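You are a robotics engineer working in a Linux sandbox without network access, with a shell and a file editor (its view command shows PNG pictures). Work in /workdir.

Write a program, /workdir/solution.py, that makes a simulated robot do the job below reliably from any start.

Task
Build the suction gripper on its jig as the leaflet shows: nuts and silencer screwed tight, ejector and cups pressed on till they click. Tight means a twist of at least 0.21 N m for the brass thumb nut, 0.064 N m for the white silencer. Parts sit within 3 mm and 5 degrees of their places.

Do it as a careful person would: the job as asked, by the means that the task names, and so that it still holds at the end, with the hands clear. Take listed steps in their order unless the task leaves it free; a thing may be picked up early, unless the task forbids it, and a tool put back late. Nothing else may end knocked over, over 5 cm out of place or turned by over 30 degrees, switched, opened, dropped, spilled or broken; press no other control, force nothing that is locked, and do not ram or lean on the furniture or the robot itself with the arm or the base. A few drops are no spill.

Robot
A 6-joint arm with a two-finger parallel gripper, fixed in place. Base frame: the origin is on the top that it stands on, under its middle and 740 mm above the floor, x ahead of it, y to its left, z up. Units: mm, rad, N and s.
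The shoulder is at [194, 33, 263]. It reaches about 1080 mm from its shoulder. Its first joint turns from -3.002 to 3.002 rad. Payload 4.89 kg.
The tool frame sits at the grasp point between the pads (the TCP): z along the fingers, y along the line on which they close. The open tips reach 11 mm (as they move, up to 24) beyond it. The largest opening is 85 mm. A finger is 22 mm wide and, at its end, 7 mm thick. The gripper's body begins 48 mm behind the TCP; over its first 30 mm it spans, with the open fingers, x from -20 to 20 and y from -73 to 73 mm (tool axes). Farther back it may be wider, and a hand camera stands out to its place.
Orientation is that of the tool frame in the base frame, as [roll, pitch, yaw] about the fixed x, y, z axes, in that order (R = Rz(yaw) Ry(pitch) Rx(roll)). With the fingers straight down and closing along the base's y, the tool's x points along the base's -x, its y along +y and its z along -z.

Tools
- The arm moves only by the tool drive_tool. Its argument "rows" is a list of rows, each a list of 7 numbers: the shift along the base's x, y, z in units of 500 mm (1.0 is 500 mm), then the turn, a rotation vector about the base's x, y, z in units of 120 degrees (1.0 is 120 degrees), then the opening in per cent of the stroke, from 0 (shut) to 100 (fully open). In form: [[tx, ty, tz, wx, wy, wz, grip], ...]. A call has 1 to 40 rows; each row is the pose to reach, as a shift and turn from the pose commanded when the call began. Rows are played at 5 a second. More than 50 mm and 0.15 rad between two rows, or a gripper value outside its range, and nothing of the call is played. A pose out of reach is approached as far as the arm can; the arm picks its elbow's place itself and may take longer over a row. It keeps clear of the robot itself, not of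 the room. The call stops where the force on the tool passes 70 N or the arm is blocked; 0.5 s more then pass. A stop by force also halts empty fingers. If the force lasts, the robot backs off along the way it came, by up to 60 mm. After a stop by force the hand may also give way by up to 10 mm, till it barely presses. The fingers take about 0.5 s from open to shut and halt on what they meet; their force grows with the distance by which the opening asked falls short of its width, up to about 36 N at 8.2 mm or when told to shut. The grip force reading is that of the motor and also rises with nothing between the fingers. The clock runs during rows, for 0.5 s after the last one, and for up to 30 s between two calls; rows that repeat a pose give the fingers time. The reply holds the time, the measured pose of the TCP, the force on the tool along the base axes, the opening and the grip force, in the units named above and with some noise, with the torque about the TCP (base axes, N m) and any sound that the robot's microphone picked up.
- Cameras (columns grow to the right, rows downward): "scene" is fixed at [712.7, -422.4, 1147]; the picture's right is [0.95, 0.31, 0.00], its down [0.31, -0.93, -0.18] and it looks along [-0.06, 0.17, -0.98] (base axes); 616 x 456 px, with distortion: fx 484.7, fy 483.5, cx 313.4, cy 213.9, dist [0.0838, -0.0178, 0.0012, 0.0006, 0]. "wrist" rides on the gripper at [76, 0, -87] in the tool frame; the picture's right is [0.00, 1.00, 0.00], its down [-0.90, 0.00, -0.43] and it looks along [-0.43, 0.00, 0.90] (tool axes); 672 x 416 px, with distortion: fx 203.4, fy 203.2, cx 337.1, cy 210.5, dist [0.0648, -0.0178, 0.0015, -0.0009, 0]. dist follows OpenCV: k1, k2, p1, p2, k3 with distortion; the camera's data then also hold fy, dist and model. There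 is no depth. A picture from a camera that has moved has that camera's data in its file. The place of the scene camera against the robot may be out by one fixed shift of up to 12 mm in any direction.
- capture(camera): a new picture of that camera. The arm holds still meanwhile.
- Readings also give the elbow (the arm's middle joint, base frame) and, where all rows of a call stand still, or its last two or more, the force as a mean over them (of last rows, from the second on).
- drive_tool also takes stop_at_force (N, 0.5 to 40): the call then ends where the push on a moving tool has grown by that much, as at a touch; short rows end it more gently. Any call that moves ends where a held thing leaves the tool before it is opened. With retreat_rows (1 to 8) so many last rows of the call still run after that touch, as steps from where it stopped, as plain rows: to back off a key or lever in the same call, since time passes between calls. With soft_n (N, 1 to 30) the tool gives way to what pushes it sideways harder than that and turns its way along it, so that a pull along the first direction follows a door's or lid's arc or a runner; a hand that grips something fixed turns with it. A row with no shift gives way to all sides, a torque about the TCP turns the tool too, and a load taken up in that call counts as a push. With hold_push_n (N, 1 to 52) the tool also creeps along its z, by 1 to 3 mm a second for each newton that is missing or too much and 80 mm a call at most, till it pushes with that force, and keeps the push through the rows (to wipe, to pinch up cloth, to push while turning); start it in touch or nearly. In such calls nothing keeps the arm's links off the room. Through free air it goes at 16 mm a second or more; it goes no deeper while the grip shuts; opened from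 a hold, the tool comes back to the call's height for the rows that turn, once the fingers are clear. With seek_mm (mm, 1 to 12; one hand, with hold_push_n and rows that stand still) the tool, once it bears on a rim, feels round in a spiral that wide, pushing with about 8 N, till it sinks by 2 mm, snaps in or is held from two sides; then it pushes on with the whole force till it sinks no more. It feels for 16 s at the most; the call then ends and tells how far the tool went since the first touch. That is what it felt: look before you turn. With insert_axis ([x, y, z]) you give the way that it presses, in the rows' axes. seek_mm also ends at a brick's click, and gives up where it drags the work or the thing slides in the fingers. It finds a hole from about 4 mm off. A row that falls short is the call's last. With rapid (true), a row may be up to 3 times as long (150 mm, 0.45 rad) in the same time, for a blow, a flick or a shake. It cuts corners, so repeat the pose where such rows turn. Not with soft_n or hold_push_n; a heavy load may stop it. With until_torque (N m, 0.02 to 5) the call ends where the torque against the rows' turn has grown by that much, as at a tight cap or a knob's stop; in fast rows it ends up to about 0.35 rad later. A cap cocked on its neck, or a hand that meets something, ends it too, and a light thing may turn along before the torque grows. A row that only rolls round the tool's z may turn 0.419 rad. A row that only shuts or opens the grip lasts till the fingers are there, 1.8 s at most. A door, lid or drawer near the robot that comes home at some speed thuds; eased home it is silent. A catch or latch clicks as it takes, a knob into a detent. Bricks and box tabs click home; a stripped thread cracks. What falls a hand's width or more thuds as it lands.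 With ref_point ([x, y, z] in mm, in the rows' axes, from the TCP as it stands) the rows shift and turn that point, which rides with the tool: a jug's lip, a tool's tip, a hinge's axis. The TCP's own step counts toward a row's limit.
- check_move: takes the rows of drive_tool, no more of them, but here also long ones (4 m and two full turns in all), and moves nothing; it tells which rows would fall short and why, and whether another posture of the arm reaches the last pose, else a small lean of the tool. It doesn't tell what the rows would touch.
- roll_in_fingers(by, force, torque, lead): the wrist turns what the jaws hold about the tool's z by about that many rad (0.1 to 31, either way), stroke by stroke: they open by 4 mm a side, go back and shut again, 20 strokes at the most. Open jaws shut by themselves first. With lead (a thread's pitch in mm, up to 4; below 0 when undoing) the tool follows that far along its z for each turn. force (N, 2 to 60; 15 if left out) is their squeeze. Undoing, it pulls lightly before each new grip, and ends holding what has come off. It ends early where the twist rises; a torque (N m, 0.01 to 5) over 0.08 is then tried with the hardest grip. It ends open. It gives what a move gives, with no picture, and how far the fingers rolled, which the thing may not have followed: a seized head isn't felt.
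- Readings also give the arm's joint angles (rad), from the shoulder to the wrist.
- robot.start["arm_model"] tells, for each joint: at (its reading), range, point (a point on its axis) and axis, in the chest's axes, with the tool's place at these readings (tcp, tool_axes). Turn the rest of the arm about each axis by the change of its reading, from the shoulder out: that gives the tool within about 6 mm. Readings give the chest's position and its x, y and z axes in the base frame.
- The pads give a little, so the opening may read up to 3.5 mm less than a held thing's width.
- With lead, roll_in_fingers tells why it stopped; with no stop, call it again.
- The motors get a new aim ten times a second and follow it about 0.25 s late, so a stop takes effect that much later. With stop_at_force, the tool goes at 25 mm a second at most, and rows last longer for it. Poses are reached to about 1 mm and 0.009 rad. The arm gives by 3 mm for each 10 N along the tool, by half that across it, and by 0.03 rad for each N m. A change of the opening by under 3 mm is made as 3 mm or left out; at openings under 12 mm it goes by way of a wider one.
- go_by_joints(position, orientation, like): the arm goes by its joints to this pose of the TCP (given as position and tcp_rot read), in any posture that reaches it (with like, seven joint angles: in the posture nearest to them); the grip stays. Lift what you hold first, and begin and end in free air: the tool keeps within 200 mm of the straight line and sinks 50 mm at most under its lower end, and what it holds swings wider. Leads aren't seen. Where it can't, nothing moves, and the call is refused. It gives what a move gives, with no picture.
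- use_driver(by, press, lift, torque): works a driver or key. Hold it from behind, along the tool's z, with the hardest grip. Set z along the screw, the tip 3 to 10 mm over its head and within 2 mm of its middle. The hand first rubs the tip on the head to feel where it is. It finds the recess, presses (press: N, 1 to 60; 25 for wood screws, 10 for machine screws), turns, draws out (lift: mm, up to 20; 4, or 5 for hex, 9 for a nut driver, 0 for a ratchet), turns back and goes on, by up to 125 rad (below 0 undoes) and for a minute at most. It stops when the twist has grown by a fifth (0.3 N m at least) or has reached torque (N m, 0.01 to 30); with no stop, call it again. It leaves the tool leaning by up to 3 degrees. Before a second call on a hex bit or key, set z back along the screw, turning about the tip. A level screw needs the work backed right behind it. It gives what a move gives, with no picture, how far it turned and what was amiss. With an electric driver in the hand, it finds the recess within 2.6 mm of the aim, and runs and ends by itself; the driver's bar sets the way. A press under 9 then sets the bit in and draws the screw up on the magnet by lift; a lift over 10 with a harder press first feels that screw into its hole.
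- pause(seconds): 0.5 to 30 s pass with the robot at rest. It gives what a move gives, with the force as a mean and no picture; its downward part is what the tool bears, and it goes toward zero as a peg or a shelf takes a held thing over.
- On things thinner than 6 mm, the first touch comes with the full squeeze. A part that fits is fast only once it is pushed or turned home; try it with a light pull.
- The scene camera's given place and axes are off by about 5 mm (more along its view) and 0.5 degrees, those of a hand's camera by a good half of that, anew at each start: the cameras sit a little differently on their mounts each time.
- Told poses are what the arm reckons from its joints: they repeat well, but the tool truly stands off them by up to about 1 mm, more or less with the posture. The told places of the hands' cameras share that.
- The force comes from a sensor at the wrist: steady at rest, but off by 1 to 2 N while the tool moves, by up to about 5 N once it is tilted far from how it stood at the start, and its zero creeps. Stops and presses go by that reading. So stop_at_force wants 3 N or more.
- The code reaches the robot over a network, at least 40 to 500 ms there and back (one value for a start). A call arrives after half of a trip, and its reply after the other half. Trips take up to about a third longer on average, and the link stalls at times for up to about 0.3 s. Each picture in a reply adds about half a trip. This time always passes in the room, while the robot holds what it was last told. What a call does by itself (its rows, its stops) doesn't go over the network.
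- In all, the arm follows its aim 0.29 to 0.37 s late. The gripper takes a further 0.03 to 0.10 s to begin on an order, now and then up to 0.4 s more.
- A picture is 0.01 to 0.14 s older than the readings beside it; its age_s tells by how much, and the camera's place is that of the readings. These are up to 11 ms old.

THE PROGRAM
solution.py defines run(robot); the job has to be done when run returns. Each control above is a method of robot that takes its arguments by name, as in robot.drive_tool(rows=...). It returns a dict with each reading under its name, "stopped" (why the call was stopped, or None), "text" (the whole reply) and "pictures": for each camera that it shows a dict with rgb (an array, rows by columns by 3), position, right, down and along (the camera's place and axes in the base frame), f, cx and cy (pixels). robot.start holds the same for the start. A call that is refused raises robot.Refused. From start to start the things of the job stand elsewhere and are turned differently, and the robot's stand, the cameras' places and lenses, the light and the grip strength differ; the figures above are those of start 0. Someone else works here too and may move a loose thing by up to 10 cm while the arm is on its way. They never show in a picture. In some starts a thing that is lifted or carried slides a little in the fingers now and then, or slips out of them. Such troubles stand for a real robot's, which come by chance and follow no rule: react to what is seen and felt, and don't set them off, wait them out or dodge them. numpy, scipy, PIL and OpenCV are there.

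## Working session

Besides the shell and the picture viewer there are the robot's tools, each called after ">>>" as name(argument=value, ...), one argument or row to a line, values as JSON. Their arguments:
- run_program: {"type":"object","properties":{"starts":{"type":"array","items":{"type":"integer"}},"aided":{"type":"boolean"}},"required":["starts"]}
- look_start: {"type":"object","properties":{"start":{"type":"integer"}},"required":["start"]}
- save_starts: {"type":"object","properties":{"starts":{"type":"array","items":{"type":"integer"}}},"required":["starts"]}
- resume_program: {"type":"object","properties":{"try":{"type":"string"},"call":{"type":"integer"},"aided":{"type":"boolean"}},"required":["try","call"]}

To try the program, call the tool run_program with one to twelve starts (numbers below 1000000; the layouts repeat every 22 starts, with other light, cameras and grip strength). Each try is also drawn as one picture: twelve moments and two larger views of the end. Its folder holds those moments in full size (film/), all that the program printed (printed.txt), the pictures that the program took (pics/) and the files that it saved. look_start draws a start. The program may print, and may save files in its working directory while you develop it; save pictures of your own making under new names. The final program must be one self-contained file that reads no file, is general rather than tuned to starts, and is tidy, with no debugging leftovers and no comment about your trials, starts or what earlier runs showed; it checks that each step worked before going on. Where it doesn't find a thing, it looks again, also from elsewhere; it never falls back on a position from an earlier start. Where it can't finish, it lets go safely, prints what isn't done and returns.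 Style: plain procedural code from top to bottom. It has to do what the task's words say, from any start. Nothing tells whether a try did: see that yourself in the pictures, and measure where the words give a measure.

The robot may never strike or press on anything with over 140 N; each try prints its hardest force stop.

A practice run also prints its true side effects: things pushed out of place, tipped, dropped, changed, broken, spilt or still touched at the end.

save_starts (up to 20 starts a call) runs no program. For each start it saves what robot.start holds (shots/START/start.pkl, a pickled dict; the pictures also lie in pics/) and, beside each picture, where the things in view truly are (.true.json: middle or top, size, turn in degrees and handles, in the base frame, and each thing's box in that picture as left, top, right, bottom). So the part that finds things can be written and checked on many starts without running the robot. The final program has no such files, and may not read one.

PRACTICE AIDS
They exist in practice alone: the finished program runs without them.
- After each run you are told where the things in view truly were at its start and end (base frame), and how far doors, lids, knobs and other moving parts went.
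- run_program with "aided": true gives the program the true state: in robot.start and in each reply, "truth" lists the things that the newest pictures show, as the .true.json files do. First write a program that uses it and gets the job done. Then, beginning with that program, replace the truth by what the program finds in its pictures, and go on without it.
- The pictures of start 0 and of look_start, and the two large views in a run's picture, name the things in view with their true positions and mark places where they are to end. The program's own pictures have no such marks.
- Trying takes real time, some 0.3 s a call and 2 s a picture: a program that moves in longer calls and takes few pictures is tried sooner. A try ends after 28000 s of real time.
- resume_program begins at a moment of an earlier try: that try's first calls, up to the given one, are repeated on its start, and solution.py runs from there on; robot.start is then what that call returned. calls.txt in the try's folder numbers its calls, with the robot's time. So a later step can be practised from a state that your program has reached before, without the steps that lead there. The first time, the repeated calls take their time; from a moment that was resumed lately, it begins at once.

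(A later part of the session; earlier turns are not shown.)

>>> run_program(
  starts=[156,157,158,159,160,161,162,163,165,170,172,177],
)

```text
start 156: the program ran to its end; ended at 1589 s after 995 calls; force stops 0; side effects: none; picture: runs/046_start156/film.png
truly, at the start (base frame, mm): gripper spine middle [493.0, -191.0, 20.0], turned -163.0 degrees; black cup rail middle [463.0, -5.0, 23.0], turned 7.0 degrees; yellow buffer sleeve middle [684.0, 123.0, 11.0], turned -174.0 degrees; yellow buffer sleeve middle [883.0, -4.0, 19.0], turned 28.0 degrees; black cup rail middle [319.0, 70.0, 23.0], turned -3.0 degrees; yellow buffer sleeve middle [1017.0, -71.0, 19.0], turned 53.0 degrees; yellow buffer sleeve middle [821.0, -201.0, 11.0], turned 94.0 degrees; brass thumb nut middle [919.0, -167.0, 12.0], turned -17.0 degrees; blue suction cup middle [1086.0, -194.0, 17.0], turned 85.0 degrees; blue suction cup middle [799.0, -141.0, 17.0], turned -96.0 degrees; brass thumb nut middle [977.0, -200.0, 8.0], turned 39.0 degrees; blue suction cup middle [690.0, -195.0, 17.0], turned 74.0 degrees; blue suction cup middle [937.0, 109.0, 17.0], turned 98.0 degrees; red vacuum ejector middle [376.0, -30.0, 13.0], turned 96.0 degrees; white silencer middle [708.0, -76.0, 21.0], turned 96.0 degrees; leaflet middle [639.0, 298.0, 133.0], turned -3.0 degrees
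truly, at the end (base frame, mm): gripper spine middle [650.0, -10.0, 60.0], turned 0.0 degrees; black cup rail middle [555.0, -10.0, 79.0], turned -1.0 degrees; yellow buffer sleeve middle [744.0, -90.0, 81.0], turned 171.0 degrees; yellow buffer sleeve middle [554.0, -90.0, 81.0], turned 14.0 degrees; black cup rail middle [745.0, -11.0, 79.0], turned -1.0 degrees; yellow buffer sleeve middle [745.0, 69.0, 81.0], turned 98.0 degrees; yellow buffer sleeve middle [556.0, 70.0, 81.0], turned 110.0 degrees; brass thumb nut middle [555.0, -9.0, 78.0], turned -67.0 degrees; blue suction cup middle [745.0, 69.0, 109.0], turned 85.0 degrees; blue suction cup middle [744.0, -91.0, 109.0], turned -97.0 degrees; brass thumb nut middle [745.0, -11.0, 78.0], turned 17.0 degrees; blue suction cup middle [556.0, 70.0, 109.0], turned 90.0 degrees; blue suction cup middle [554.0, -90.0, 109.0], turned 69.0 degrees; red vacuum ejector middle [650.0, -10.0, 69.0], turned 180.0 degrees; white silencer middle [650.0, -10.0, 91.0], turned 68.0 degrees; leaflet middle [639.0, 298.0, 133.0], turned -3.0 degrees
Trying again: the ejector is not where it was.
The gripper is built.

start 157: the program ran to its end; ended at 1715 s after 1096 calls; force stops 0; side effects: none; picture: runs/046_start157/film.png
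truly, at the start (base frame, mm): gripper spine middle [236.0, -405.0, 20.0], turned 8.0 degrees; black cup rail middle [304.0, -247.0, 23.0], turned -3.0 degrees; yellow buffer sleeve middle [892.0, -468.0, 11.0], turned 45.0 degrees; yellow buffer sleeve middle [504.0, -219.0, 21.0], turned 125.0 degrees; black cup rail middle [246.0, -212.0, 23.0], turned 2.0 degrees; yellow buffer sleeve middle [546.0, -296.0, 21.0], turned -116.0 degrees; yellow buffer sleeve middle [819.0, -404.0, 19.0], turned -20.0 degrees; brass thumb nut middle [680.0, -135.0, 8.0], turned 175.0 degrees; blue suction cup middle [791.0, -274.0, 25.0], turned -100.0 degrees; blue suction cup middle [820.0, -469.0, 17.0], turned 25.0 degrees; brass thumb nut middle [653.0, -453.0, 8.0], turned -96.0 degrees; blue suction cup middle [768.0, -161.0, 17.0], turned -99.0 degrees; blue suction cup middle [1019.0, -287.0, 17.0], turned -98.0 degrees; red vacuum ejector middle [171.0, -258.0, 13.0], turned 100.0 degrees; white silencer middle [937.0, -110.0, 11.0], turned -71.0 degrees; leaflet middle [485.0, 8.0, 133.0], turned 1.0 degrees
truly, at the end (base frame, mm): gripper spine middle [500.0, -260.0, 60.0], turned 0.0 degrees; black cup rail middle [595.0, -261.0, 79.0], turned -1.0 degrees; yellow buffer sleeve middle [404.0, -339.0, 81.0], turned -1.0 degrees; yellow buffer sleeve middle [406.0, -179.0, 81.0], turned 50.0 degrees; black cup rail middle [405.0, -259.0, 79.0], turned 0.0 degrees; yellow buffer sleeve middle [596.0, -181.0, 81.0], turned -21.0 degrees; brass thumb nut middle [595.0, -261.0, 78.0], turned 129.0 degrees; blue suction cup middle [596.0, -181.0, 109.0], turned -96.0 degrees; blue suction cup middle [405.0, -179.0, 109.0], turned 11.0 degrees; brass thumb nut middle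 [405.0, -259.0, 78.0], turned -128.0 degrees; blue suction cup middle [594.0, -341.0, 109.0], turned -113.0 degrees; blue suction cup middle [404.0, -339.0, 109.0], turned 154.0 degrees; red vacuum ejector middle [500.0, -260.0, 69.0], turned 180.0 degrees; white silencer middle [500.0, -260.0, 91.0], turned -155.0 degrees; leaflet middle [486.0, 12.0, 133.0], turned 1.0 degrees
Trying again: the sleeve is not where it was.
Trying again: the rail has left the fingers.
The gripper is built.

start 158: the program ran to its end; ended at 2113 s after 1481 calls; force stops 0; side effects: sg cup0 on the floor; picture: runs/046_start158/film.png
truly, at the start (base frame, mm): gripper spine middle [278.0, -471.0, 20.0], turned 7.0 degrees; black cup rail middle [364.0, -248.0, 23.0], turned 154.0 degrees; yellow buffer sleeve middle [517.0, -221.0, 21.0], turned 92.0 degrees; yellow buffer sleeve middle [674.0, -273.0, 21.0], turned 142.0 degrees; black cup rail middle [275.0, -295.0, 23.0], turned 0.0 degrees; yellow buffer sleeve middle [884.0, -527.0, 11.0], turned -148.0 degrees; yellow buffer sleeve middle [800.0, -450.0, 19.0], turned 14.0 degrees; brass thumb nut middle [820.0, -397.0, 16.0], turned 11.0 degrees; blue suction cup middle [603.0, -386.0, 27.0], turned -88.0 degrees; blue suction cup middle [852.0, -160.0, 17.0], turned -10.0 degrees; brass thumb nut middle [525.0, -366.0, 18.0], turned -39.0 degrees; blue suction cup middle [953.0, -320.0, 25.0], turned 162.0 degrees; blue suction cup middle [941.0, -139.0, 17.0], turned 170.0 degrees; red vacuum ejector middle [210.0, -330.0, 13.0], turned 120.0 degrees; white silencer middle [747.0, -394.0, 19.0], turned 17.0 degrees; leaflet middle [458.0, 5.0, 133.0], turned 7.0 degrees
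truly, at the end (base frame, mm): gripper spine middle [550.0, -310.0, 60.0], turned 0.0 degrees; black cup rail middle [456.0, -310.0, 79.0], turned 180.0 degrees; yellow buffer sleeve middle [456.0, -231.0, 81.0], turned 96.0 degrees; yellow buffer sleeve middle [646.0, -390.0, 81.0], turned 128.0 degrees; black cup rail middle [645.0, -310.0, 79.0], turned 0.0 degrees; yellow buffer sleeve middle [455.0, -391.0, 81.0], turned -163.0 degrees; yellow buffer sleeve middle [646.0, -230.0, 81.0], turned 14.0 degrees; brass thumb nut middle [645.0, -311.0, 78.0], turned -14.0 degrees; blue suction cup middle [645.0, -390.0, 109.0], turned -35.0 degrees; brass thumb nut middle [455.0, -310.0, 78.0], turned -92.0 degrees; blue suction cup middle [455.0, -390.0, 109.0], turned -21.0 degrees; blue suction cup middle [456.0, -230.0, 109.0], turned 140.0 degrees; red vacuum ejector middle [550.0, -310.0, 69.0], turned 180.0 degrees; white silencer middle [550.0, -310.0, 91.0], turned 175.0 degrees; leaflet middle [459.0, 7.0, 133.0], turned 7.0 degrees
Trying again: something lies where the cup was to go.
Trying again: the cup meets something above its place.
Trying again: the cup has left the fingers.
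Trying again: no loose cup is to be found.
Trying again: no loose cup is to be found.
Trying again: no loose cup is to be found.
Giving up: no loose cup is to be found.
Not fitted: 1 x cup.

start 159: the program ran to its end; ended at 1577 s after 938 calls; force stops 0; side effects: none; picture: runs/046_start159/film.png
truly, at the start (base frame, mm): gripper spine middle [232.0, -224.0, 20.0], turned -16.0 degrees; black cup rail middle [355.0, -18.0, 23.0], turned 16.0 degrees; yellow buffer sleeve middle [562.0, -228.0, 11.0], turned -88.0 degrees; yellow buffer sleeve middle [664.0, 79.0, 11.0], turned 20.0 degrees; black cup rail middle [273.0, -26.0, 23.0], turned 1.0 degrees; yellow buffer sleeve middle [639.0, -202.0, 11.0], turned -88.0 degrees; yellow buffer sleeve middle [688.0, 33.0, 11.0], turned -118.0 degrees; brass thumb nut middle [498.0, -223.0, 8.0], turned 177.0 degrees; blue suction cup middle [832.0, 130.0, 17.0], turned -170.0 degrees; blue suction cup middle [725.0, -269.0, 17.0], turned -35.0 degrees; brass thumb nut middle [757.0, -200.0, 16.0], turned -118.0 degrees; blue suction cup middle [1045.0, -79.0, 17.0], turned 166.0 degrees; blue suction cup middle [727.0, 90.0, 17.0], turned 70.0 degrees; red vacuum ejector middle [173.0, -51.0, 13.0], turned -97.0 degrees; white silencer middle [851.0, -249.0, 11.0], turned 109.0 degrees
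truly, at the end (base frame, mm): gripper spine middle [550.0, -60.0, 60.0], turned 0.0 degrees; black cup rail middle [455.0, -60.0, 79.0], turned 0.0 degrees; yellow buffer sleeve middle [455.0, -140.0, 81.0], turned -88.0 degrees; yellow buffer sleeve middle [455.0, 19.0, 81.0], turned 6.0 degrees; black cup rail middle [645.0, -60.0, 79.0], turned 0.0 degrees; yellow buffer sleeve middle [646.0, 19.0, 81.0], turned -75.0 degrees; yellow buffer sleeve middle [645.0, -140.0, 81.0], turned -143.0 degrees; brass thumb nut middle [645.0, -60.0, 78.0], turned 173.0 degrees; blue suction cup middle [646.0, 20.0, 109.0], turned 66.0 degrees; blue suction cup middle [455.0, -140.0, 109.0], turned -35.0 degrees; brass thumb nut middle [455.0, -60.0, 78.0], turned -151.0 degrees; blue suction cup middle [455.0, 20.0, 109.0], turned -150.0 degrees; blue suction cup middle [645.0, -140.0, 109.0], turned 56.0 degrees; red vacuum ejector middle [550.0, -60.0, 69.0], turned 0.0 degrees; white silencer middle [550.0, -60.0, 91.0], turned 31.0 degrees; leaflet middle [535.0, 255.0, 133.0], turned -7.0 degrees
The gripper is built.

start 160: the program ran to its end; ended at 1548 s after 946 calls; force stops 0; side effects: none; picture: runs/046_start160/film.png
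truly, at the start (base frame, mm): gripper spine middle [440.0, -247.0, 20.0], turned 48.0 degrees; black cup rail middle [328.0, 0.0, 23.0], turned 38.0 degrees; yellow buffer sleeve middle [896.0, 441.0, 11.0], turned -69.0 degrees; yellow buffer sleeve middle [934.0, 270.0, 19.0], turned 85.0 degrees; black cup rail middle [239.0, -61.0, 23.0], turned -163.0 degrees; yellow buffer sleeve middle [596.0, 457.0, 11.0], turned 111.0 degrees; yellow buffer sleeve middle [744.0, 436.0, 11.0], turned -67.0 degrees; brass thumb nut middle [752.0, 332.0, 16.0], turned -45.0 degrees; blue suction cup middle [648.0, 201.0, 17.0], turned -58.0 degrees; blue suction cup middle [704.0, 44.0, 17.0], turned 55.0 degrees; brass thumb nut middle [566.0, 181.0, 18.0], turned -172.0 degrees; blue suction cup middle [825.0, 282.0, 25.0], turned -20.0 degrees; blue suction cup middle [790.0, 197.0, 25.0], turned 112.0 degrees; red vacuum ejector middle [439.0, -111.0, 13.0], turned -17.0 degrees; white silencer middle [908.0, 166.0, 11.0], turned -125.0 degrees; leaflet middle [333.0, 333.0, 133.0], turned 42.0 degrees
truly, at the end (base frame, mm): gripper spine middle [537.0, 99.0, 60.0], turned 45.0 degrees; black cup rail middle [604.0, 166.0, 79.0], turned 45.0 degrees; yellow buffer sleeve middle [526.0, -25.0, 81.0], turned -91.0 degrees; yellow buffer sleeve middle [661.0, 110.0, 81.0], turned 83.0 degrees; black cup rail middle [470.0, 32.0, 79.0], turned -135.0 degrees; yellow buffer sleeve middle [413.0, 90.0, 81.0], turned 57.0 degrees; yellow buffer sleeve middle [548.0, 222.0, 81.0], turned -83.0 degrees; brass thumb nut middle [605.0, 166.0, 78.0], turned -101.0 degrees; blue suction cup middle [413.0, 89.0, 109.0], turned -59.0 degrees; blue suction cup middle [661.0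, 109.0, 109.0], turned 56.0 degrees; brass thumb nut middle [470.0, 32.0, 78.0], turned 123.0 degrees; blue suction cup middle [526.0, -24.0, 109.0], turned -48.0 degrees; blue suction cup middle [548.0, 222.0, 109.0], turned 113.0 degrees; red vacuum ejector middle [537.0, 99.0, 69.0], turned 44.0 degrees; white silencer middle [537.0, 99.0, 91.0], turned -64.0 degrees; leaflet middle [333.0, 333.0, 133.0], turned 42.0 degrees
Trying again: the sleeve has left the fingers.
The gripper is built.

start 161: the program ran to its end; ended at 1660 s after 990 calls; force stops 0; side effects: none; picture: runs/046_start161/film.png
truly, at the start (base frame, mm): gripper spine middle [366.0, -319.0, 20.0], turned -7.0 degrees; black cup rail middle [406.0, -109.0, 23.0], turned -161.0 degrees; yellow buffer sleeve middle [814.0, -347.0, 11.0], turned -67.0 degrees; yellow buffer sleeve middle [878.0, -367.0, 11.0], turned 130.0 degrees; black cup rail middle [308.0, -128.0, 23.0], turned 8.0 degrees; yellow buffer sleeve middle [680.0, -354.0, 11.0], turned 92.0 degrees; yellow buffer sleeve middle [752.0, -254.0, 10.0], turned 105.0 degrees; brass thumb nut middle [626.0, -311.0, 8.0], turned 137.0 degrees; blue suction cup middle [764.0, -207.0, 24.0], turned 61.0 degrees; blue suction cup middle [823.0, -19.0, 17.0], turned -47.0 degrees; brass thumb nut middle [886.0, -155.0, 16.0], turned 145.0 degrees; blue suction cup middle [654.0, -116.0, 27.0], turned -113.0 degrees; blue suction cup middle [1008.0, -255.0, 25.0], turned 56.0 degrees; red vacuum ejector middle [204.0, -85.0, 13.0], turned 25.0 degrees; white silencer middle [1079.0, 4.0, 11.0], turned 58.0 degrees; leaflet middle [578.0, 152.0, 133.0], turned 5.0 degrees
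truly, at the end (base frame, mm): gripper spine middle [600.0, -160.0, 60.0], turned 0.0 degrees; black cup rail middle [695.0, -161.0, 79.0], turned 180.0 degrees; yellow buffer sleeve middle [505.0, -80.0, 81.0], turned -68.0 degrees; yellow buffer sleeve middle [505.0, -239.0, 81.0], turned 116.0 degrees; black cup rail middle [505.0, -159.0, 79.0], turned 0.0 degrees; yellow buffer sleeve middle [695.0, -241.0, 81.0], turned 108.0 degrees; yellow buffer sleeve middle [695.0, -81.0, 81.0], turned -35.0 degrees; brass thumb nut middle [695.0, -161.0, 78.0], turned 119.0 degrees; blue suction cup middle [504.0, -239.0, 109.0], turned 22.0 degrees; blue suction cup middle [506.0, -79.0, 109.0], turned -62.0 degrees; brass thumb nut middle [505.0, -159.0, 78.0], turned 95.0 degrees; blue suction cup middle [695.0, -241.0, 109.0], turned -111.0 degrees; blue suction cup middle [695.0, -81.0, 109.0], turned 114.0 degrees; red vacuum ejector middle [600.0, -160.0, 69.0], turned 180.0 degrees; white silencer middle [600.0, -160.0, 91.0], turned -8.0 degrees; leaflet middle [578.0, 152.0, 133.0], turned 5.0 degrees
The gripper is built.

start 162: the program ran to its end; ended at 2196 s after 1299 calls; force stops 0; side effects: none; picture: runs/046_start162/film.png
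truly, at the start (base frame, mm): gripper spine middle [221.0, -404.0, 20.0], turned 2.0 degrees; black cup rail middle [265.0, -179.0, 23.0], turned -25.0 degrees; yellow buffer sleeve middle [678.0, -440.0, 19.0], turned 5.0 degrees; yellow buffer sleeve middle [805.0, -442.0, 19.0], turned 39.0 degrees; black cup rail middle [481.0, -424.0, 23.0], turned -112.0 degrees; yellow buffer sleeve middle [822.0, -314.0, 19.0], turned -100.0 degrees; yellow buffer sleeve middle [873.0, -339.0, 19.0], turned 20.0 degrees; brass thumb nut middle [940.0, -178.0, 8.0], turned -179.0 degrees; blue suction cup middle [850.0, -126.0, 17.0], turned 141.0 degrees; blue suction cup middle [740.0, -138.0, 17.0], turned -47.0 degrees; brass thumb nut middle [760.0, -297.0, 16.0], turned 165.0 degrees; blue suction cup middle [627.0, -132.0, 17.0], turned 156.0 degrees; blue suction cup middle [926.0, -360.0, 25.0], turned -14.0 degrees; red vacuum ejector middle [221.0, -334.0, 13.0], turned 160.0 degrees; white silencer middle [1007.0, -224.0, 11.0], turned 62.0 degrees; leaflet middle [487.0, 58.0, 133.0], turned -2.0 degrees
truly, at the end (base frame, mm): gripper spine middle [500.0, -260.0, 60.0], turned 0.0 degrees; black cup rail middle [595.0, -261.0, 79.0], turned -1.0 degrees; yellow buffer sleeve middle [406.0, -180.0, 81.0], turned 6.0 degrees; yellow buffer sleeve middle [597.0, -181.0, 81.0], turned 40.0 degrees; black cup rail middle [405.0, -260.0, 79.0], turned 180.0 degrees; yellow buffer sleeve middle [594.0, -340.0, 81.0], turned -115.0 degrees; yellow buffer sleeve middle [404.0, -339.0, 81.0], turned -23.0 degrees; brass thumb nut middle [595.0, -261.0, 78.0], turned -142.0 degrees; blue suction cup middle [405.0, -180.0, 109.0], turned 115.0 degrees; blue suction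 cup middle [594.0, -341.0, 109.0], turned -64.0 degrees; brass thumb nut middle [405.0, -259.0, 78.0], turned 128.0 degrees; blue suction cup middle [405.0, -340.0, 109.0], turned -7.0 degrees; blue suction cup middle [596.0, -181.0, 109.0], turned 3.0 degrees; red vacuum ejector middle [500.0, -260.0, 69.0], turned 180.0 degrees; white silencer middle [500.0, -260.0, 91.0], turned -142.0 degrees; leaflet middle [487.0, 61.0, 133.0], turned -2.0 degrees
Trying again: the nut has left the fingers.
Trying again: the cup is not where it was.
Trying again: the cup has left the fingers.
Trying again: the cup is not where it was.
Trying again: the rail has left the fingers.
Trying again: there is no room to move the silencer.
Trying again: the cup meets something above its place.
Trying again: something lies where the cup was to go.
The gripper is built.

start 163: the simulator could not run this start; take another

start 165: the program ran to its end; ended at 1728 s after 929 calls; force stops 0; side effects: none; picture: runs/046_start165/film.png
truly, at the start (base frame, mm): gripper spine middle [395.0, -554.0, 20.0], turned 169.0 degrees; black cup rail middle [299.0, -235.0, 23.0], turned -168.0 degrees; yellow buffer sleeve middle [882.0, -475.0, 19.0], turned -155.0 degrees; yellow buffer sleeve middle [780.0, -303.0, 19.0], turned 92.0 degrees; black cup rail middle [200.0, -324.0, 23.0], turned -2.0 degrees; yellow buffer sleeve middle [569.0, -509.0, 11.0], turned 154.0 degrees; yellow buffer sleeve middle [834.0, -437.0, 19.0], turned 10.0 degrees; brass thumb nut middle [431.0, -303.0, 18.0], turned -37.0 degrees; blue suction cup middle [894.0, -157.0, 17.0], turned -2.0 degrees; blue suction cup middle [787.0, -531.0, 17.0], turned -78.0 degrees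; brass thumb nut middle [440.0, -405.0, 18.0], turned -115.0 degrees; blue suction cup middle [700.0, -413.0, 25.0], turned 133.0 degrees; blue suction cup middle [680.0, -237.0, 17.0], turned 150.0 degrees; red vacuum ejector middle [92.0, -354.0, 13.0], turned -4.0 degrees; white silencer middle [582.0, -415.0, 21.0], turned -144.0 degrees; leaflet middle [621.0, -93.0, 133.0], turned 0.0 degrees
truly, at the end (base frame, mm): gripper spine middle [500.0, -360.0, 60.0], turned -180.0 degrees; black cup rail middle [595.0, -359.0, 79.0], turned -180.0 degrees; yellow buffer sleeve middle [595.0, -279.0, 81.0], turned -138.0 degrees; yellow buffer sleeve middle [406.0, -440.0, 81.0], turned 62.0 degrees; black cup rail middle [405.0, -360.0, 79.0], turned 1.0 degrees; yellow buffer sleeve middle [596.0, -439.0, 81.0], turned 170.0 degrees; yellow buffer sleeve middle [404.0, -280.0, 81.0], turned -20.0 degrees; brass thumb nut middle [405.0, -360.0, 78.0], turned -84.0 degrees; blue suction cup middle [406.0, -440.0, 109.0], turned -45.0 degrees; blue suction cup middle [404.0, -280.0, 109.0], turned -95.0 degrees; brass thumb nut middle [595.0, -360.0, 78.0], turned -131.0 degrees; blue suction cup middle [595.0, -279.0, 109.0], turned 137.0 degrees; blue suction cup middle [595.0, -439.0, 109.0], turned 135.0 degrees; red vacuum ejector middle [500.0, -360.0, 69.0], turned 0.0 degrees; white silencer middle [500.0, -360.0, 91.0], turned -85.0 degrees; leaflet middle [621.0, -93.0, 133.0], turned 0.0 degrees
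Trying again: the fingers did not close on the nut.
The gripper is built.

start 170: the program ran to its end; ended at 1848 s after 1112 calls; force stops 0; side effects: none; picture: runs/046_start170/film.png
truly, at the start (base frame, mm): gripper spine middle [204.0, -496.0, 20.0], turned 5.0 degrees; black cup rail middle [253.0, -301.0, 23.0], turned -175.0 degrees; yellow buffer sleeve middle [306.0, -342.0, 10.0], turned -100.0 degrees; yellow buffer sleeve middle [480.0, -273.0, 21.0], turned 159.0 degrees; black cup rail middle [179.0, -237.0, 23.0], turned 5.0 degrees; yellow buffer sleeve middle [568.0, -487.0, 11.0], turned -86.0 degrees; yellow buffer sleeve middle [944.0, -266.0, 11.0], turned -50.0 degrees; brass thumb nut middle [701.0, -174.0, 8.0], turned -86.0 degrees; blue suction cup middle [454.0, -386.0, 27.0], turned -76.0 degrees; blue suction cup middle [452.0, -179.0, 17.0], turned 113.0 degrees; brass thumb nut middle [773.0, -331.0, 16.0], turned 80.0 degrees; blue suction cup middle [618.0, -172.0, 17.0], turned 92.0 degrees; blue suction cup middle [1002.0, -377.0, 17.0], turned 106.0 degrees; red vacuum ejector middle [96.0, -280.0, 13.0], turned 4.0 degrees; white silencer middle [772.0, -255.0, 19.0], turned -133.0 degrees; leaflet middle [456.0, -21.0, 133.0], turned 4.0 degrees
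truly, at the end (base frame, mm): gripper spine middle [450.0, -310.0, 60.0], turned 0.0 degrees; black cup rail middle [355.0, -310.0, 79.0], turned -180.0 degrees; yellow buffer sleeve middle [545.0, -229.0, 81.0], turned -118.0 degrees; yellow buffer sleeve middle [356.0, -390.0, 81.0], turned 129.0 degrees; black cup rail middle [544.0, -309.0, 79.0], turned 0.0 degrees; yellow buffer sleeve middle [545.0, -389.0, 81.0], turned -82.0 degrees; yellow buffer sleeve middle [354.0, -231.0, 81.0], turned -79.0 degrees; brass thumb nut middle [355.0, -311.0, 78.0], turned -160.0 degrees; blue suction cup middle [354.0, -230.0, 109.0], turned -76.0 degrees; blue suction cup middle [545.0, -389.0, 109.0], turned 100.0 degrees; brass thumb nut middle [545.0, -309.0, 78.0], turned 33.0 degrees; blue suction cup middle [544.0, -229.0, 109.0], turned 73.0 degrees; blue suction cup middle [355.0, -390.0, 109.0], turned 60.0 degrees; red vacuum ejector middle [450.0, -310.0, 69.0], turned -179.0 degrees; white silencer middle [450.0, -310.0, 91.0], turned 97.0 degrees; leaflet middle [456.0, -21.0, 133.0], turned 4.0 degrees
Trying again: the rail has left the fingers.
Trying again: the ejector has left the fingers.
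Trying again: the ejector has left the fingers.
The gripper is built.

start 172: the program ran to its end; ended at 1374 s after 645 calls; force stops 0; side effects: none; picture: runs/046_start172/film.png
truly, at the start (base frame, mm): gripper spine middle [253.0, -233.0, 20.0], turned 9.0 degrees; black cup rail middle [375.0, -53.0, 23.0], turned -6.0 degrees; yellow buffer sleeve middle [899.0, -272.0, 11.0], turned 132.0 degrees; yellow buffer sleeve middle [688.0, -7.0, 11.0], turned 21.0 degrees; black cup rail middle [579.0, -237.0, 23.0], turned 92.0 degrees; yellow buffer sleeve middle [961.0, -268.0, 11.0], turned -98.0 degrees; yellow buffer sleeve middle [772.0, -265.0, 11.0], turned -2.0 degrees; brass thumb nut middle [812.0, 107.0, 8.0], turned -154.0 degrees; blue suction cup middle [900.0, -108.0, 25.0], turned 34.0 degrees; blue suction cup middle [749.0, 82.0, 17.0], turned 167.0 degrees; brass thumb nut middle [720.0, -269.0, 8.0], turned -155.0 degrees; blue suction cup middle [695.0, -153.0, 17.0], turned 45.0 degrees; blue suction cup middle [858.0, -275.0, 17.0], turned -167.0 degrees; red vacuum ejector middle [307.0, -116.0, 13.0], turned -91.0 degrees; white silencer middle [979.0, -190.0, 19.0], turned -15.0 degrees; leaflet middle [478.0, 194.0, 133.0], turned -6.0 degrees
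truly, at the end (base frame, mm): gripper spine middle [253.0, -233.0, 20.0], turned 9.0 degrees; black cup rail middle [987.0, 56.0, 23.0], turned -95.0 degrees; yellow buffer sleeve middle [899.0, -272.0, 11.0], turned 132.0 degrees; yellow buffer sleeve middle [760.0, 151.0, 11.0], turned 52.0 degrees; black cup rail middle [579.0, -237.0, 23.0], turned 92.0 degrees; yellow buffer sleeve middle [940.0, -239.0, 11.0], turned -98.0 degrees; yellow buffer sleeve middle [772.0, -265.0, 11.0], turned -2.0 degrees; brass thumb nut middle [812.0, 107.0, 8.0], turned -154.0 degrees; blue suction cup middle [900.0, -108.0, 25.0], turned 34.0 degrees; blue suction cup middle [749.0, 82.0, 17.0], turned 167.0 degrees; brass thumb nut middle [720.0, -269.0, 8.0], turned -155.0 degrees; blue suction cup middle [430.0, -241.0, 17.0], turned -59.0 degrees; blue suction cup middle [820.0, -239.0, 17.0], turned 144.0 degrees; red vacuum ejector middle [307.0, -116.0, 13.0], turned -91.0 degrees; white silencer middle [337.0, 32.0, 11.0], turned 122.0 degrees; leaflet middle [478.0, 194.0, 133.0], turned -6.0 degrees
Trying again: the silencer has left the fingers.
Trying again: there is no room to move the silencer.
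Trying again: there is no room to move the silencer.
Trying again: there is no room to move the silencer.
Trying again: the silencer has left the fingers.
Trying again: there is no room to move the silencer.
Trying again: there is no room to move the silencer.
Trying again: there is no room to move the silencer.
Trying again: something lies where the silencer was to go.
Trying again: there is no room to move the silencer.
Trying again: there is no room to move the silencer.
Trying again: there is no room to move the silencer.
Giving up: there is no room to move the silencer.
Not fitted: 1 x spine, 2 x rail, 2 x nut, 1 x ejector, 1 x silencer, 4 x sleeve, 4 x cup.

start 177: the program ran to its end; ended at 1659 s after 1044 calls; force stops 0; side effects: none; picture: runs/046_start177/film.png
truly, at the start (base frame, mm): gripper spine middle [258.0, -500.0, 20.0], turned -179.0 degrees; black cup rail middle [339.0, -270.0, 23.0], turned -43.0 degrees; yellow buffer sleeve middle [483.0, -402.0, 21.0], turned -8.0 degrees; yellow buffer sleeve middle [451.0, -203.0, 11.0], turned 21.0 degrees; black cup rail middle [198.0, -290.0, 23.0], turned -5.0 degrees; yellow buffer sleeve middle [993.0, -466.0, 11.0], turned 135.0 degrees; yellow buffer sleeve middle [685.0, -234.0, 11.0], turned 65.0 degrees; brass thumb nut middle [419.0, -401.0, 18.0], turned 118.0 degrees; blue suction cup middle [678.0, -299.0, 25.0], turned -34.0 degrees; blue suction cup middle [849.0, -225.0, 17.0], turned -77.0 degrees; brass thumb nut middle [784.0, -554.0, 8.0], turned -131.0 degrees; blue suction cup middle [989.0, -287.0, 17.0], turned 144.0 degrees; blue suction cup middle [780.0, -385.0, 25.0], turned -32.0 degrees; red vacuum ejector middle [479.0, -561.0, 13.0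], turned 3.0 degrees; white silencer middle [768.0, -253.0, 11.0], turned -29.0 degrees; leaflet middle [472.0, -41.0, 133.0], turned -5.0 degrees
truly, at the end (base frame, mm): gripper spine middle [500.0, -360.0, 60.0], turned 180.0 degrees; black cup rail middle [595.0, -361.0, 79.0], turned 0.0 degrees; yellow buffer sleeve middle [405.0, -439.0, 81.0], turned -37.0 degrees; yellow buffer sleeve middle [406.0, -279.0, 81.0], turned 6.0 degrees; black cup rail middle [406.0, -359.0, 79.0], turned 0.0 degrees; yellow buffer sleeve middle [595.0, -441.0, 81.0], turned 105.0 degrees; yellow buffer sleeve middle [596.0, -281.0, 81.0], turned 50.0 degrees; brass thumb nut middle [405.0, -359.0, 78.0], turned 81.0 degrees; blue suction cup middle [406.0, -279.0, 109.0], turned -48.0 degrees; blue suction cup middle [596.0, -281.0, 109.0], turned -92.0 degrees; brass thumb nut middle [595.0, -361.0, 78.0], turned -177.0 degrees; blue suction cup middle [405.0, -439.0, 109.0], turned 100.0 degrees; blue suction cup middle [595.0, -441.0, 109.0], turned -45.0 degrees; red vacuum ejector middle [501.0, -360.0, 69.0], turned 0.0 degrees; white silencer middle [501.0, -360.0, 91.0], turned -115.0 degrees; leaflet middle [472.0, -39.0, 133.0], turned -5.0 degrees
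Trying again: the ejector has left the fingers.
The gripper is built.
```

```bash
cd /workdir; grep -v '^      #' runs/046_start172/log.txt | cut -c1-330 | head -120
```

```text
== find_bench  call 0 t0 real 0
  leaflet True [485.9  99.7   0. ] y-5.3 ax[0. 0. 1.] -> [468.7  96.9   0. ] y-7.4 ax[-0.01  0.    1.  ]
  calibrate True [549.  -60.3   0. ] y0.1 ax[0. 0. 1.] eye [ 1.54  0.88 -5.03] [-0.35  0.82 -0.28]
  leaflet True [468.7  96.9   0. ] y-7.4 ax[-0.01  0.    1.  ] -> [465.9  98.2   0.7] y-6.3 ax[ 0. -0.  1.]
  scan: rail[374 -54  23] T0 0.69=0.85*0.57  | rail[ 579 -238   22] T0 0.68=0.82*0.59  | sleeve[ 961 -269   11] T0 0.68=0.87*0.61  | sleeve[ 772 -266   11] T0 0.67=0.86*0.60  | sleeve[ 899 -273   11] T0 0.67=0.88*0.58  | ejector[ 307 -117   13] T0 0.66=0.81*0.57  | cup[748  82  17] T0 0.66=0.81*0.64  | cup[ 899 -108   25] T0 0.6
== lay_out  call 87 t92.7 real 344
  scan: ejector[ 307 -117   13] T0 0.87=0.89*0.75  | rail[374 -54  23] T0 0.80=0.88*0.67 
  pick rail[374 -54  23] T0 0.80=0.88*0.67  tool [374.2 -53.6  30. ] y-95.6 ax[ 0. -0. -1.] open 42
  colour rail 0.48 [371.8 -52.3  -0.1] y84.6 ax[-0.  0.  1.] 
  picked w29.9 in_hand [ 0.2  0.  30.2] y-180.0 ax[ 0. -0. -1.]
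  in_hand moved [0.3 0.  0. ] [-0. -0. -0.] 
  let go rail [938.4  60.2  -0. ] y-5.2 ax[ 0. -0.  1.] tool ax [-0.  0. -1.]
  scan: sleeve[ 960 -269   11] T0 0.75=0.92*0.65  | sleeve[ 899 -272   11] T0 0.72=0.90*0.62 
  pick sleeve[ 960 -269   11] T0 0.75=0.92*0.65  tool [ 959.4 -265.2   28.9] y105.0 ax[ 0.05 -0.19 -0.98] open 33
  colour sleeve 0.90 [ 960.4 -268.9   -0. ] y-0.5 ax[0. 0. 1.] 
  picked w19.6 in_hand [ 1.8 -0.  28.7] y105.2 ax[-0.19  0.   -0.98]
  in_hand moved [ 0. -0.  0.] [-0. -0.  0.] 
  let go sleeve [ 939.2 -239.4    0.1] y-0.5 ax[0. 0. 1.] tool ax [ 0.05 -0.19 -0.98]
  scan: sleeve[687  -8  11] T0 0.73=0.89*0.64 
  pick sleeve[687  -8  11] T0 0.73=0.89*0.64  tool [686.9  -7.7  29.1] y180.0 ax[ 0. -0. -1.] open 33
  colour sleeve 0.86 [686.7  -7.7  -0.2] y-0.6 ax[-0.  0.  1.] 
  picked w19.6 in_hand [-0.1 -0.  29.3] y-179.2 ax[ 0.  0. -1.]
  in_hand moved [-0.  0.  0.] [ 0. -0.  0.] 
  let go sleeve [759.2 150.1  -0.4] y29.3 ax[-0. -0.  1.] tool ax [ 0.  0. -1.]
  scan: cup[ 694 -154   17] T53 0.58=0.86*0.60 
  pick cup[ 694 -154   17] T53 0.58=0.86*0.60  tool [ 688.3 -154.7   38.6] y-170.0 ax[ 0.  0. -1.] open 52
  colour cup 0.85 [ 707.3 -151.3    6.6] y0.9 ax[-0.79 -0.13  0.6 ] 
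  picked w26.0 in_hand [-18.6  -0.   32.7] y-171.8 ax[ 0.8  0.  -0.6]
  in_hand moved [-0.4 -0.  -0. ] [-0. -0. -0.] 
  let go cup [ 429.3 -239.9    1.2] y-85.4 ax[-0. -0.  1.] tool ax [-0.13  0.79 -0.59]
  scan: sleeve[ 899 -272   11] T0 0.77=0.90*0.70  | cup[ 857 -276   17] T180 0.62=0.86*0.58 
  pick cup[ 857 -276   17] T180 0.62=0.86*0.58  tool [ 849.3 -285.1   27.1] y-130.0 ax[ 0.36  0.43 -0.83] open 52
  colour cup 0.82 [ 857.4 -275.2   33.4] y-0.5 ax[ 0.  0. -1.] 
  picked w22.3 in_hand [-13.9   0.    2.8] y-124.4 ax[ 0.56 -0.    0.83]
  in_hand moved [-0.2  0.   0. ] [ 0.  0. -0.] 
  let go cup [ 829.9 -226.8   20.7] y-39.9 ax[-0.65 -0.76 -0.01] tool ax [-0.53 -0.63 -0.57]
  scan: sleeve[ 771 -265   11] T0 0.68=0.83*0.65  | cup[ 822 -238   16] T77 0.49=0.75*0.56 
  pick cup[ 822 -238   16] T77 0.49=0.75*0.56  tool [ 813.1 -248.6   28.3] y49.2 ax[ 0.37  0.43 -0.83] open 52
  colour cup 0.72 [ 833.4 -225.5   12.3] y4.5 ax[-0.64 -0.73  0.23] 
  picked w26.5 in_hand [17.  -0.  30.8] y16.8 ax[-0.67  0.   -0.74]
  in_hand moved [ 0.8 -0.   0. ] [-0. -0.  0.] 
  let go cup [ 819.6 -239.8    2.1] y96.2 ax[0. 0. 1.] tool ax [ 0.22 -0.64 -0.74]
  scan: sleeve[ 939 -239   11] T0 0.71=0.89*0.63  | silencer[ 979 -191   19] T90 0.39=0.65*0.43 
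  scan: sleeve[ 939 -239   11] T0 0.75=0.91*0.65  | silencer[ 979 -191   19] T90 0.36=0.61*0.41 
  pick silencer[ 979 -191   19] T90 0.36=0.61*0.41  tool [ 972.2 -205.1   36. ] y-117.1 ax[ 0.26  0.5  -0.83] open 34
  colour silencer 0.47 [ 983.5 -173.8   18.8] y-15.0 ax[-0.26 -0.97 -0.  ] 
  picked w22.1 in_hand [-17.2  -0.   33. ] y-104.7 ax[ 0.83  0.   -0.56]
!! Trying again: the silencer has left the fingers.
  scan: ejector[ 307 -117   13] T0 0.79=0.85*0.69  | cup[ 430 -241   17] T0 0.66=0.85*0.60  | rail[ 579 -237   22] T0 0.60=0.76*0.54  | spine[ 253 -233   20] T0 0.47=0.60*0.52  | silencer[ 454 -140   47] T179 0.41=0.71*0.47  | silencer[530 -16  21] T90 0.32=0.57*0.38 
  scan: silencer[ 455 -140   46] T179 0.48=0.74*0.55 
  drag silencer[ 455 -140   46] T179 0.48=0.74*0.55  None
!! Trying again: there is no room to move the silencer.
  scan: silencer[ 454 -140   47] T179 0.45=0.75*0.49 
  drag silencer[ 454 -140   47] T179 0.45=0.75*0.49  None
!! Trying again: there is no room to move the silencer.
  scan: silencer[ 454 -140   46] T179 0.52=0.78*0.58 
  drag silencer[ 454 -140   46] T179 0.52=0.78*0.58  None
!! Trying again: there is no room to move the silencer.
  scan: silencer[530 -17  21] T90 0.44=0.70*0.46 
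  pick silencer[530 -17  21] T90 0.44=0.70*0.46  tool [512.9  -7.4  36.8] y143.6 ax[ 0.58 -0.43 -0.7 ] open 34
  colour silencer 0.37 [547.7 -16.5  21.1] y93.1 ax[-1.   -0.06  0.  ] 
  picked w23.2 in_hand [-13.5  -0.   39.5] y176.8 ax[ 0.69  0.   -0.72]
!! Trying again: the silencer has left the fingers.
  scan: ejector[ 307 -117   13] T0 0.68=0.76*0.66  | silencer[ 454 -141   47] T178 0.45=0.74*0.50  | silencer[ 645 -140   45] T179 0.45=0.72*0.52  | silencer[540  -2  21] T90 0.40=0.69*0.40  | silencer[454  19  47] T178 0.38=0.63*0.49 
  scan: silencer[ 644 -140   47] T178 0.49=0.76*0.55 
  drag silencer[ 644 -140   47] T178 0.49=0.76*0.55  None
!! Trying again: there is no room to move the silencer.
  scan: silencer[ 644 -140   46] T180 0.49=0.75*0.57 
  drag silencer[ 644 -140   46] T180 0.49=0.75*0.57  None
!! Trying again: there is no room to move the silencer.
  scan: silencer[ 644 -140   46] T179 0.49=0.76*0.56 
  drag silencer[ 644 -140   46] T179 0.49=0.76*0.56  None
!! Trying again: there is no room to move the silencer.
  scan: silencer[540  -1  21] T90 0.38=0.70*0.36 
  scan: silencer[541  -2  21] T90 0.44=0.72*0.43 
  pick silencer[541  -2  21] T90 0.44=0.72*0.43  tool [521.8   2.7  36.5] y159.6 ax[ 0.67 -0.25 -0.7 ] open 40
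  colour silencer 0.40 [557.7   2.9  20.8] y-72.4 ax[-0.95 -0.3  -0.  ] 
  picked w22.3 in_hand [-13.3  -0.   37.3] y-152.1 ax[ 0.7   0.   -0.72]
  in_hand moved [-1.   0.1  0. ] [-0.  0. -0.] 
!! Trying again: something lies where the silencer was to go.
  in_hand moved [-0.1  0.   0. ] [-0.  0. -0.] 
  let go silencer [338.6  59.3   7.9] y-72.0 ax[-0.    0.01  1.  ] tool ax [-0.44  0.54 -0.72]
  scan: silencer[454  20  46] T180 0.45=0.72*0.53 
  drag silencer[454  20  46] T180 0.45=0.72*0.53  None
!! Trying again: there is no room to move the silencer.
  scan: silencer[454  20  46] T179 0.46=0.71*0.55 
  drag silencer[454  20  46] T179 0.46=0.71*0.55  None
!! Trying again: there is no room to move the silencer.
  scan: silencer[454  20  46] T179 0.43=0.69*0.52 
  drag silencer[454  20  46] T179 0.43=0.69*0.52  None
!! Trying again: there is no room to move the silencer.
!! Giving up: there is no room to move the silencer.
!! Not fitted: 1 x spine, 2 x rail, 2 x nut, 1 x ejector, 1 x silencer, 4 x sleeve, 4 x cup.
real 2568.719608783722
```

```bash
cd /workdir && cat src/e_grip.py
```

```text
# ---------------------------------------------------------------- choosing grips

GRIPS = {  # width between the pads, height of the gripped point on the part's axis, its depth behind the finger tips
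    'spine': (44, 8, 4.5), 'rail': (30, 7, 0.5), 'ejector': (30, 13, 6), 'nut': (29.5, 10.5, 6),
    'silencer': (22, 21, 8), 'sleeve': (21, 11, 6), 'cup': (40, 24, 10)}
HOVER = 50.0


def pinches(kind, pose):
    """Ways to close on a part, as (cost, point, direction, width). Only those that cost nothing suit its final place."""
    width, height, _ = GRIPS[kind]
    point, axis, half = apply(pose, (0, 0, height)), pose[:3, 2], SHAPES[kind]['half']
    if kind not in ROUND:
        ways = [(abs(x) * half[0] / 8, point + x * half[0] * pose[:3, 0], direction, size) for x in (0, -0.25, 0.25, -0.5, 0.5)
                for direction, size in ((pose[:3, 1], width), (axis, 2 * height))] + [(3, point, pose[:3, 0], 2 * half[0])]
    elif abs(axis[2]) > 0.93:
        ways = [(0, point, unit(np.cross(axis, heading(yaw))), width) for yaw in np.arange(36) * np.pi / 36]
    else:
        across, ways = unit(np.cross(axis, UP)), []
        for skew, shift in product(np.arange(-4, 5) * 0.17, (0, -5, 5)):
            side, end = turn(skew * UP) @ across, turn(skew * UP) @ axis
            ways += [(25 * abs(skew) + abs(shift), point + shift * axis, side, width),
                     (25 * abs(skew) + abs(shift) + 5, apply(pose, SHAPES[kind]['middle']) + shift * across, end, 2 * half[2])]
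    return [way for way in ways if way[3] < 70 and abs(way[2][2]) < 0.4]


def squared(kind, in_hand):
    """The part's pose in the hand once the pads have squared and centred it."""
    y = in_hand[1, :3]
    face = unit(y * (1, 1, 0)) if kind in ROUND and abs(y[2]) < 0.7 else np.sign(y) * (abs(y) == abs(y).max())
    middle = apply(in_hand, SHAPES[kind]['middle'] if kind in ROUND else GRIPS[kind][1] * UP)
    return shifted(turned(in_hand, swing(in_hand[:3, :3] @ face, (0, 1, 0)), middle), (0, -middle[1], 0))


def hand_gap(tool, opening, others, way=20 * UP):
    """The room that the hand has at this pose and on its last two steps toward it, up to 6 mm."""
    hand, least = hand_shape(opening), 6.0
    others = [(form, pose) for form, pose in others if np.linalg.norm(pose[:3, 3] - tool[:3, 3]) < 250 + 2 * form['half'].max()]
    for at in (shifted(tool, steps * way) for steps in range(3)):
        least = gap(apply(at, hand['points']), others, enough=least)
        for form, pose in others:
            if least < 0:
                return least
            least = gap(apply(pose, form['points'][::4]), [(hand, at)], enough=least)
    return least


def tightness(tool, width, opening, thing, later=False):
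    """0 where the arm and the hand have ample room to take or leave the thing at this pose, endless where they have none.

    Later means with the finished gripper on the jig.
    """
    others = room(thing) + later * [(GRIPPER, W['jig'])]
    reach = min(arm_gap(tool, others), arm_gap(shifted(tool, HOVER * UP), others))
    if reach < 4 or apply(tool, hand_shape(width)['points'])[:, 2].min() < 1:
        return np.inf
    space = hand_gap(tool, opening, room())
    if space > 0.5:
        space = min(space, hand_gap(tool, width, others))
    return 6 - space + max(0, 20 - reach) / 5 + 8 * max(0, 2 - space) if space > 0.5 else np.inf


def wrist_cost(tool):
    """Small for poses that are near the present one and well inside the range of the wrist and the elbow."""
    q, here = joints_for(tool), joints_for(W['aim'])
    if not in_range(q):
        return np.inf
    strain = max(0, abs(q[5]) - 2.2) + 4 * max(0, q[2] - 2.4) + 4 * max(0, abs(q[4] - np.pi / 2) - 0.6)
    return strain + (0 if here is None else 0.1 * abs(q[5] - here[5]))


def best_rest(kind, pose, tool, width):
    """How the part is best set down from this grip, as (cost, axes): upright, turned part of the way, or as it lies."""
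    tilt, options = tilt_of(pose), [(np.inf, None)]
    part_way = (tilt - np.pi / 2, tilt - 1.8) if tilt > 2 else (0.75,) if kind in LONG else ()
    about = tool[:3, 1] if kind in ROUND else pose[:3, 0]
    for spin in [swing(pose[:3, 2], UP), np.zeros(3)] + [side * angle * about for angle in part_way for side in BOTH]:
        rest = frame(axes=turn(spin) @ pose[:3, :3])
        hand = shifted(rest, -lowest(kind, rest) * UP) @ inverse(pose) @ tool
        if apply(hand, hand_shape(width)['points'])[:, 2].min() > 1.2:
            lean = angle_between(hand[:3, 2], -UP)
            options.append((20 * tilt_of(rest) + 5 * lean ** 2 + 100 * max(0, lean - 1.1), rest[:3, :3]))
    return min(options, key=lambda option: option[0])


def best_grip(thing, final, later=False):
    """The best (tool pose, width, opening) for taking the part, or None.

    A final grip is upright and centred, as fitting the part needs it; any other serves to set it down elsewhere.
    """
    kind, pose, options = thing['kind'], thing['pose'], []
    floor, slack = lowest(kind, pose), 5 * (kind in LONG)
    for cost, point, direction, width in pinches(kind, pose):
        if final and (cost or tilt_of(pose) > 0.12):
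            continue
        for side, lean, share in product(BOTH, *(([0], [1]) if final else (np.arange(-6, 7) * 0.2, (1, 0.5, 0.2)))):
            y = side * direction
            z = turn(lean * y) @ unit(y[2] * y - UP)
            axes = np.stack([np.cross(y, z), y, z], 1)
            depth = share * (slack + min(GRIPS[kind][2], (point[2] - floor - 2 - 11 * abs(axes[2, 0])) / -z[2]))
            tool = frame(point - z * (tip_reach(width) + slack - depth), axes)
            total = cost + wrist_cost(tool) + 5 * lean ** 2 + 2 / share
            if depth > 0 and total < np.inf:
                total += 0 if final else best_rest(kind, pose, tool, width)[0]
                total += 5 * sum(np.linalg.norm((miss - tool)[:3] * (1, 1, 1, 0.02)) < 0.5 for miss in W['misses'])
                options += [(total + extra, (tool, width, width + spare)) for extra, spare in ((0, 12), (1, 6), (1, 18))]
    return cheapest(options, lambda grip: tightness(*grip, thing, later), lambda grip: later or within_reach(grip[0], grip[2]))


def put_cost(pose, thing, in_hand, width):
    """How awkward it is to bring the part, held like this, to the pose; endless where it can't be done."""
    tool = pose @ inverse(in_hand)
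    cost = wrist_cost(tool)
    return cost + tightness(tool, width, width + 10, thing) if cost < np.inf else cost


def onward_cost(kind, rest):
    """How awkward it will be to take the part on from this pose, to fit it or to stand it up."""
    if tilt_of(rest) < 0.12:
        return 0 if best_grip({'kind': kind, 'pose': rest}, final=True, later=True) else np.inf
    yaw = yaw_of(rest) if kind in LONG else np.arctan2(*rest[1::-1, 2]) if tilt_of(rest) < 2.8 else yaw_of(rest) + np.pi / 2
    lean, width = (kind not in LONG) * min(tilt_of(rest) / 2, 0.8), 68 if kind == 'ejector' else GRIPS[kind][0]
    tools = [frame(apply(rest, SHAPES[kind]['middle']) + 20 * UP, tool_axes(yaw + k * np.pi, (2 * k - 1) * lean)) for k in (0, 1)]
    return 2 * min(25, *(tightness(tool, width, width + 12, None, later=True) for tool in tools))


def free_rest(thing, tool, in_hand, width):
    """A pose for the part on a free spot of the bench, as nearly upright as this grip allows, or None."""
    kind, pose, others = thing['kind'], tool @ in_hand, room(thing)
    _, axes = best_rest(kind, pose, tool, width)
    axes = pose[:3, :3] if axes is None else axes
    spaces = [gap(spot[None] + 5 * UP, others, enough=90.0) for spot in W['spots']]
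    rests = [resting(kind, (1e4, 0), turn(yaw * UP) @ axes) for yaw in np.arange(12) * np.pi / 6]
    options = [(np.linalg.norm(spot - pose[:3, 3]) / 100 - space / 8, shifted(rest, spot - (1e4, 0, 0)))
               for spot, space in zip(W['spots'], spaces) if space > 25 for rest in rests]

    def hindrance(rest):
        apart = gap(apply(rest, SHAPES[kind]['points'][::5]), others)
        cost = put_cost(rest, thing, in_hand, width) + 30 * (apart < 18) if apart > 8 else np.inf
        return cost + onward_cost(kind, rest) if cost < np.inf else cost

    for _ in range(4):
        rest = cheapest(options, hindrance, lambda rest: within_reach(rest @ inverse(in_hand), width + 10))
        if rest is None or route(shifted(tool, HOVER * UP), shifted(rest @ inverse(in_hand), HOVER * UP), width):
            return rest
        options = [(cost, other) for cost, other in options if np.linalg.norm(other[:3, 3] - rest[:3, 3]) > 60]
    return None


def best_seat(kind, goal, thing, in_hand, width):
    """Of the ways that the part may sit at the goal, the one that the hand brings it to best."""
    seats = [(0, goal @ flat(0, 0, 0, yaw)) for yaw in np.arange(0, 6.2, np.pi / 12 if kind in ROUND else np.pi)]
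    seat = cheapest(seats, lambda pose: put_cost(pose, thing, in_hand, width))
    if seat is None:
        raise NoRoom(f"the hand does not get to the {kind}'s place")
    return seat


# ---------------------------------------------------------------- choosing drags

def slide_gains(thing, ahead):
    """The free space that the part wins above it with each 10 mm that it can slide this way, on the bench and clear of all else."""
    kind, pose, others, spaces = thing['kind'], shifted(thing['pose'], 2 * UP), room(thing), []
    snug = min(clearance(kind, pose, others), 0) - 1
    for by in range(0, 121, 10):
        place = (middle_of(thing) + by * ahead) * (1, 1, 0)
        if by and clearance(kind, shifted(pose, by * ahead), others) < snug:
            break
        off_bench = max(0, np.linalg.norm(np.array(W['spots']) - place, axis=1).min() - 22)
        spaces.append(sum(gap(place[None] + z * UP, others, enough=z - 10.0) for z in (30, 50, 80)) - 2 * off_bench)
    return np.array(spaces) - spaces[0]


def slides(thing):
    """Shifts that would take the part toward open space, as (cost, shift). One that can roll is best drawn along its axis."""
    axis, options = thing['pose'][:3, 2], []
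    for ahead in (heading(yaw_of(W['jig']) + yaw) for yaw in np.arange(16) * np.pi / 8):
        rolling = (thing['kind'] in ROUND) * abs(np.cross(axis, ahead)[2])
        options += [(step / 2 - gain / 4 + 25 * rolling ** 2, 10 * step * ahead) for step, gain in enumerate(slide_gains(thing, ahead)) if gain > 6]
    return options


def clear_to_press(tool, others):
    """Whether the shut fingers have room to come in along their axis just over this pose and to bear down from there."""
    return hand_gap(shifted(tool, 6 * UP), 0, others, -20 * tool[:3, 2]) > 1.2 and hand_gap(tool, 0, others, -1.5 * UP) > 0.5


def best_drag(thing):
    """The poses of the shut fingers on the part's top before and after drawing it toward open space, or None."""
    form, others, shifts, options = SHAPES[thing['kind']], room(thing), slides(thing), []
    body = apply(thing['pose'], body_points(thing['kind']) if thing['kind'] in LONG else form['points'])
    top = body[body[:, 2] > body[:, 2].max() - 1].mean(0)
    for yaw, lean, spin, back in product(np.arange(24) * np.pi / 12, np.arange(6) * 0.25, (0, -np.pi / 2, np.pi / 2), (0, 4, 8)):
        axes = tool_axes(yaw, lean) @ turn(spin * UP)
        tips = hand_shape(0)['points'] @ axes.T
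        start = frame(top - back * heading(yaw) - tips[tips[:, 2] < tips[:, 2].min() + 1].mean(0), axes)
        cost = wrist_cost(start) + 3 * lean ** 2 + back + 5 * sum(np.linalg.norm((miss - start)[:3] * (1, 1, 1, 0.02)) < 0.5 for miss in W['misses'])
        if (lean or not spin) and cost < np.inf and clear_to_press(start, others):
            if hand_gap(shifted(start, 4 * UP), 0, [(form, thing['pose'])], -20 * axes[:, 2]) > 2:
                options += [(cost + extra, (start, shifted(start, shift))) for extra, shift in shifts]

    def hindrance(ends):
        clear = clear_to_press(ends[1], others) and all(hand_gap(tool, 0, others, 3 * UP) > 1.2 for tool in straight(*ends, 10.0))
        outside = [tool @ frame(-HOVER * UP) for tool in ends]
        clear = clear and all(hand_gap(tool, 0, room()) > 3 for tool in outside) and min(arm_gap(tool, others) for tool in [*ends, *outside]) > 4
        return 0 if clear else np.inf

    return cheapest(options, hindrance, lambda ends: all(within_reach(tool, 0) for tool in ends))
```

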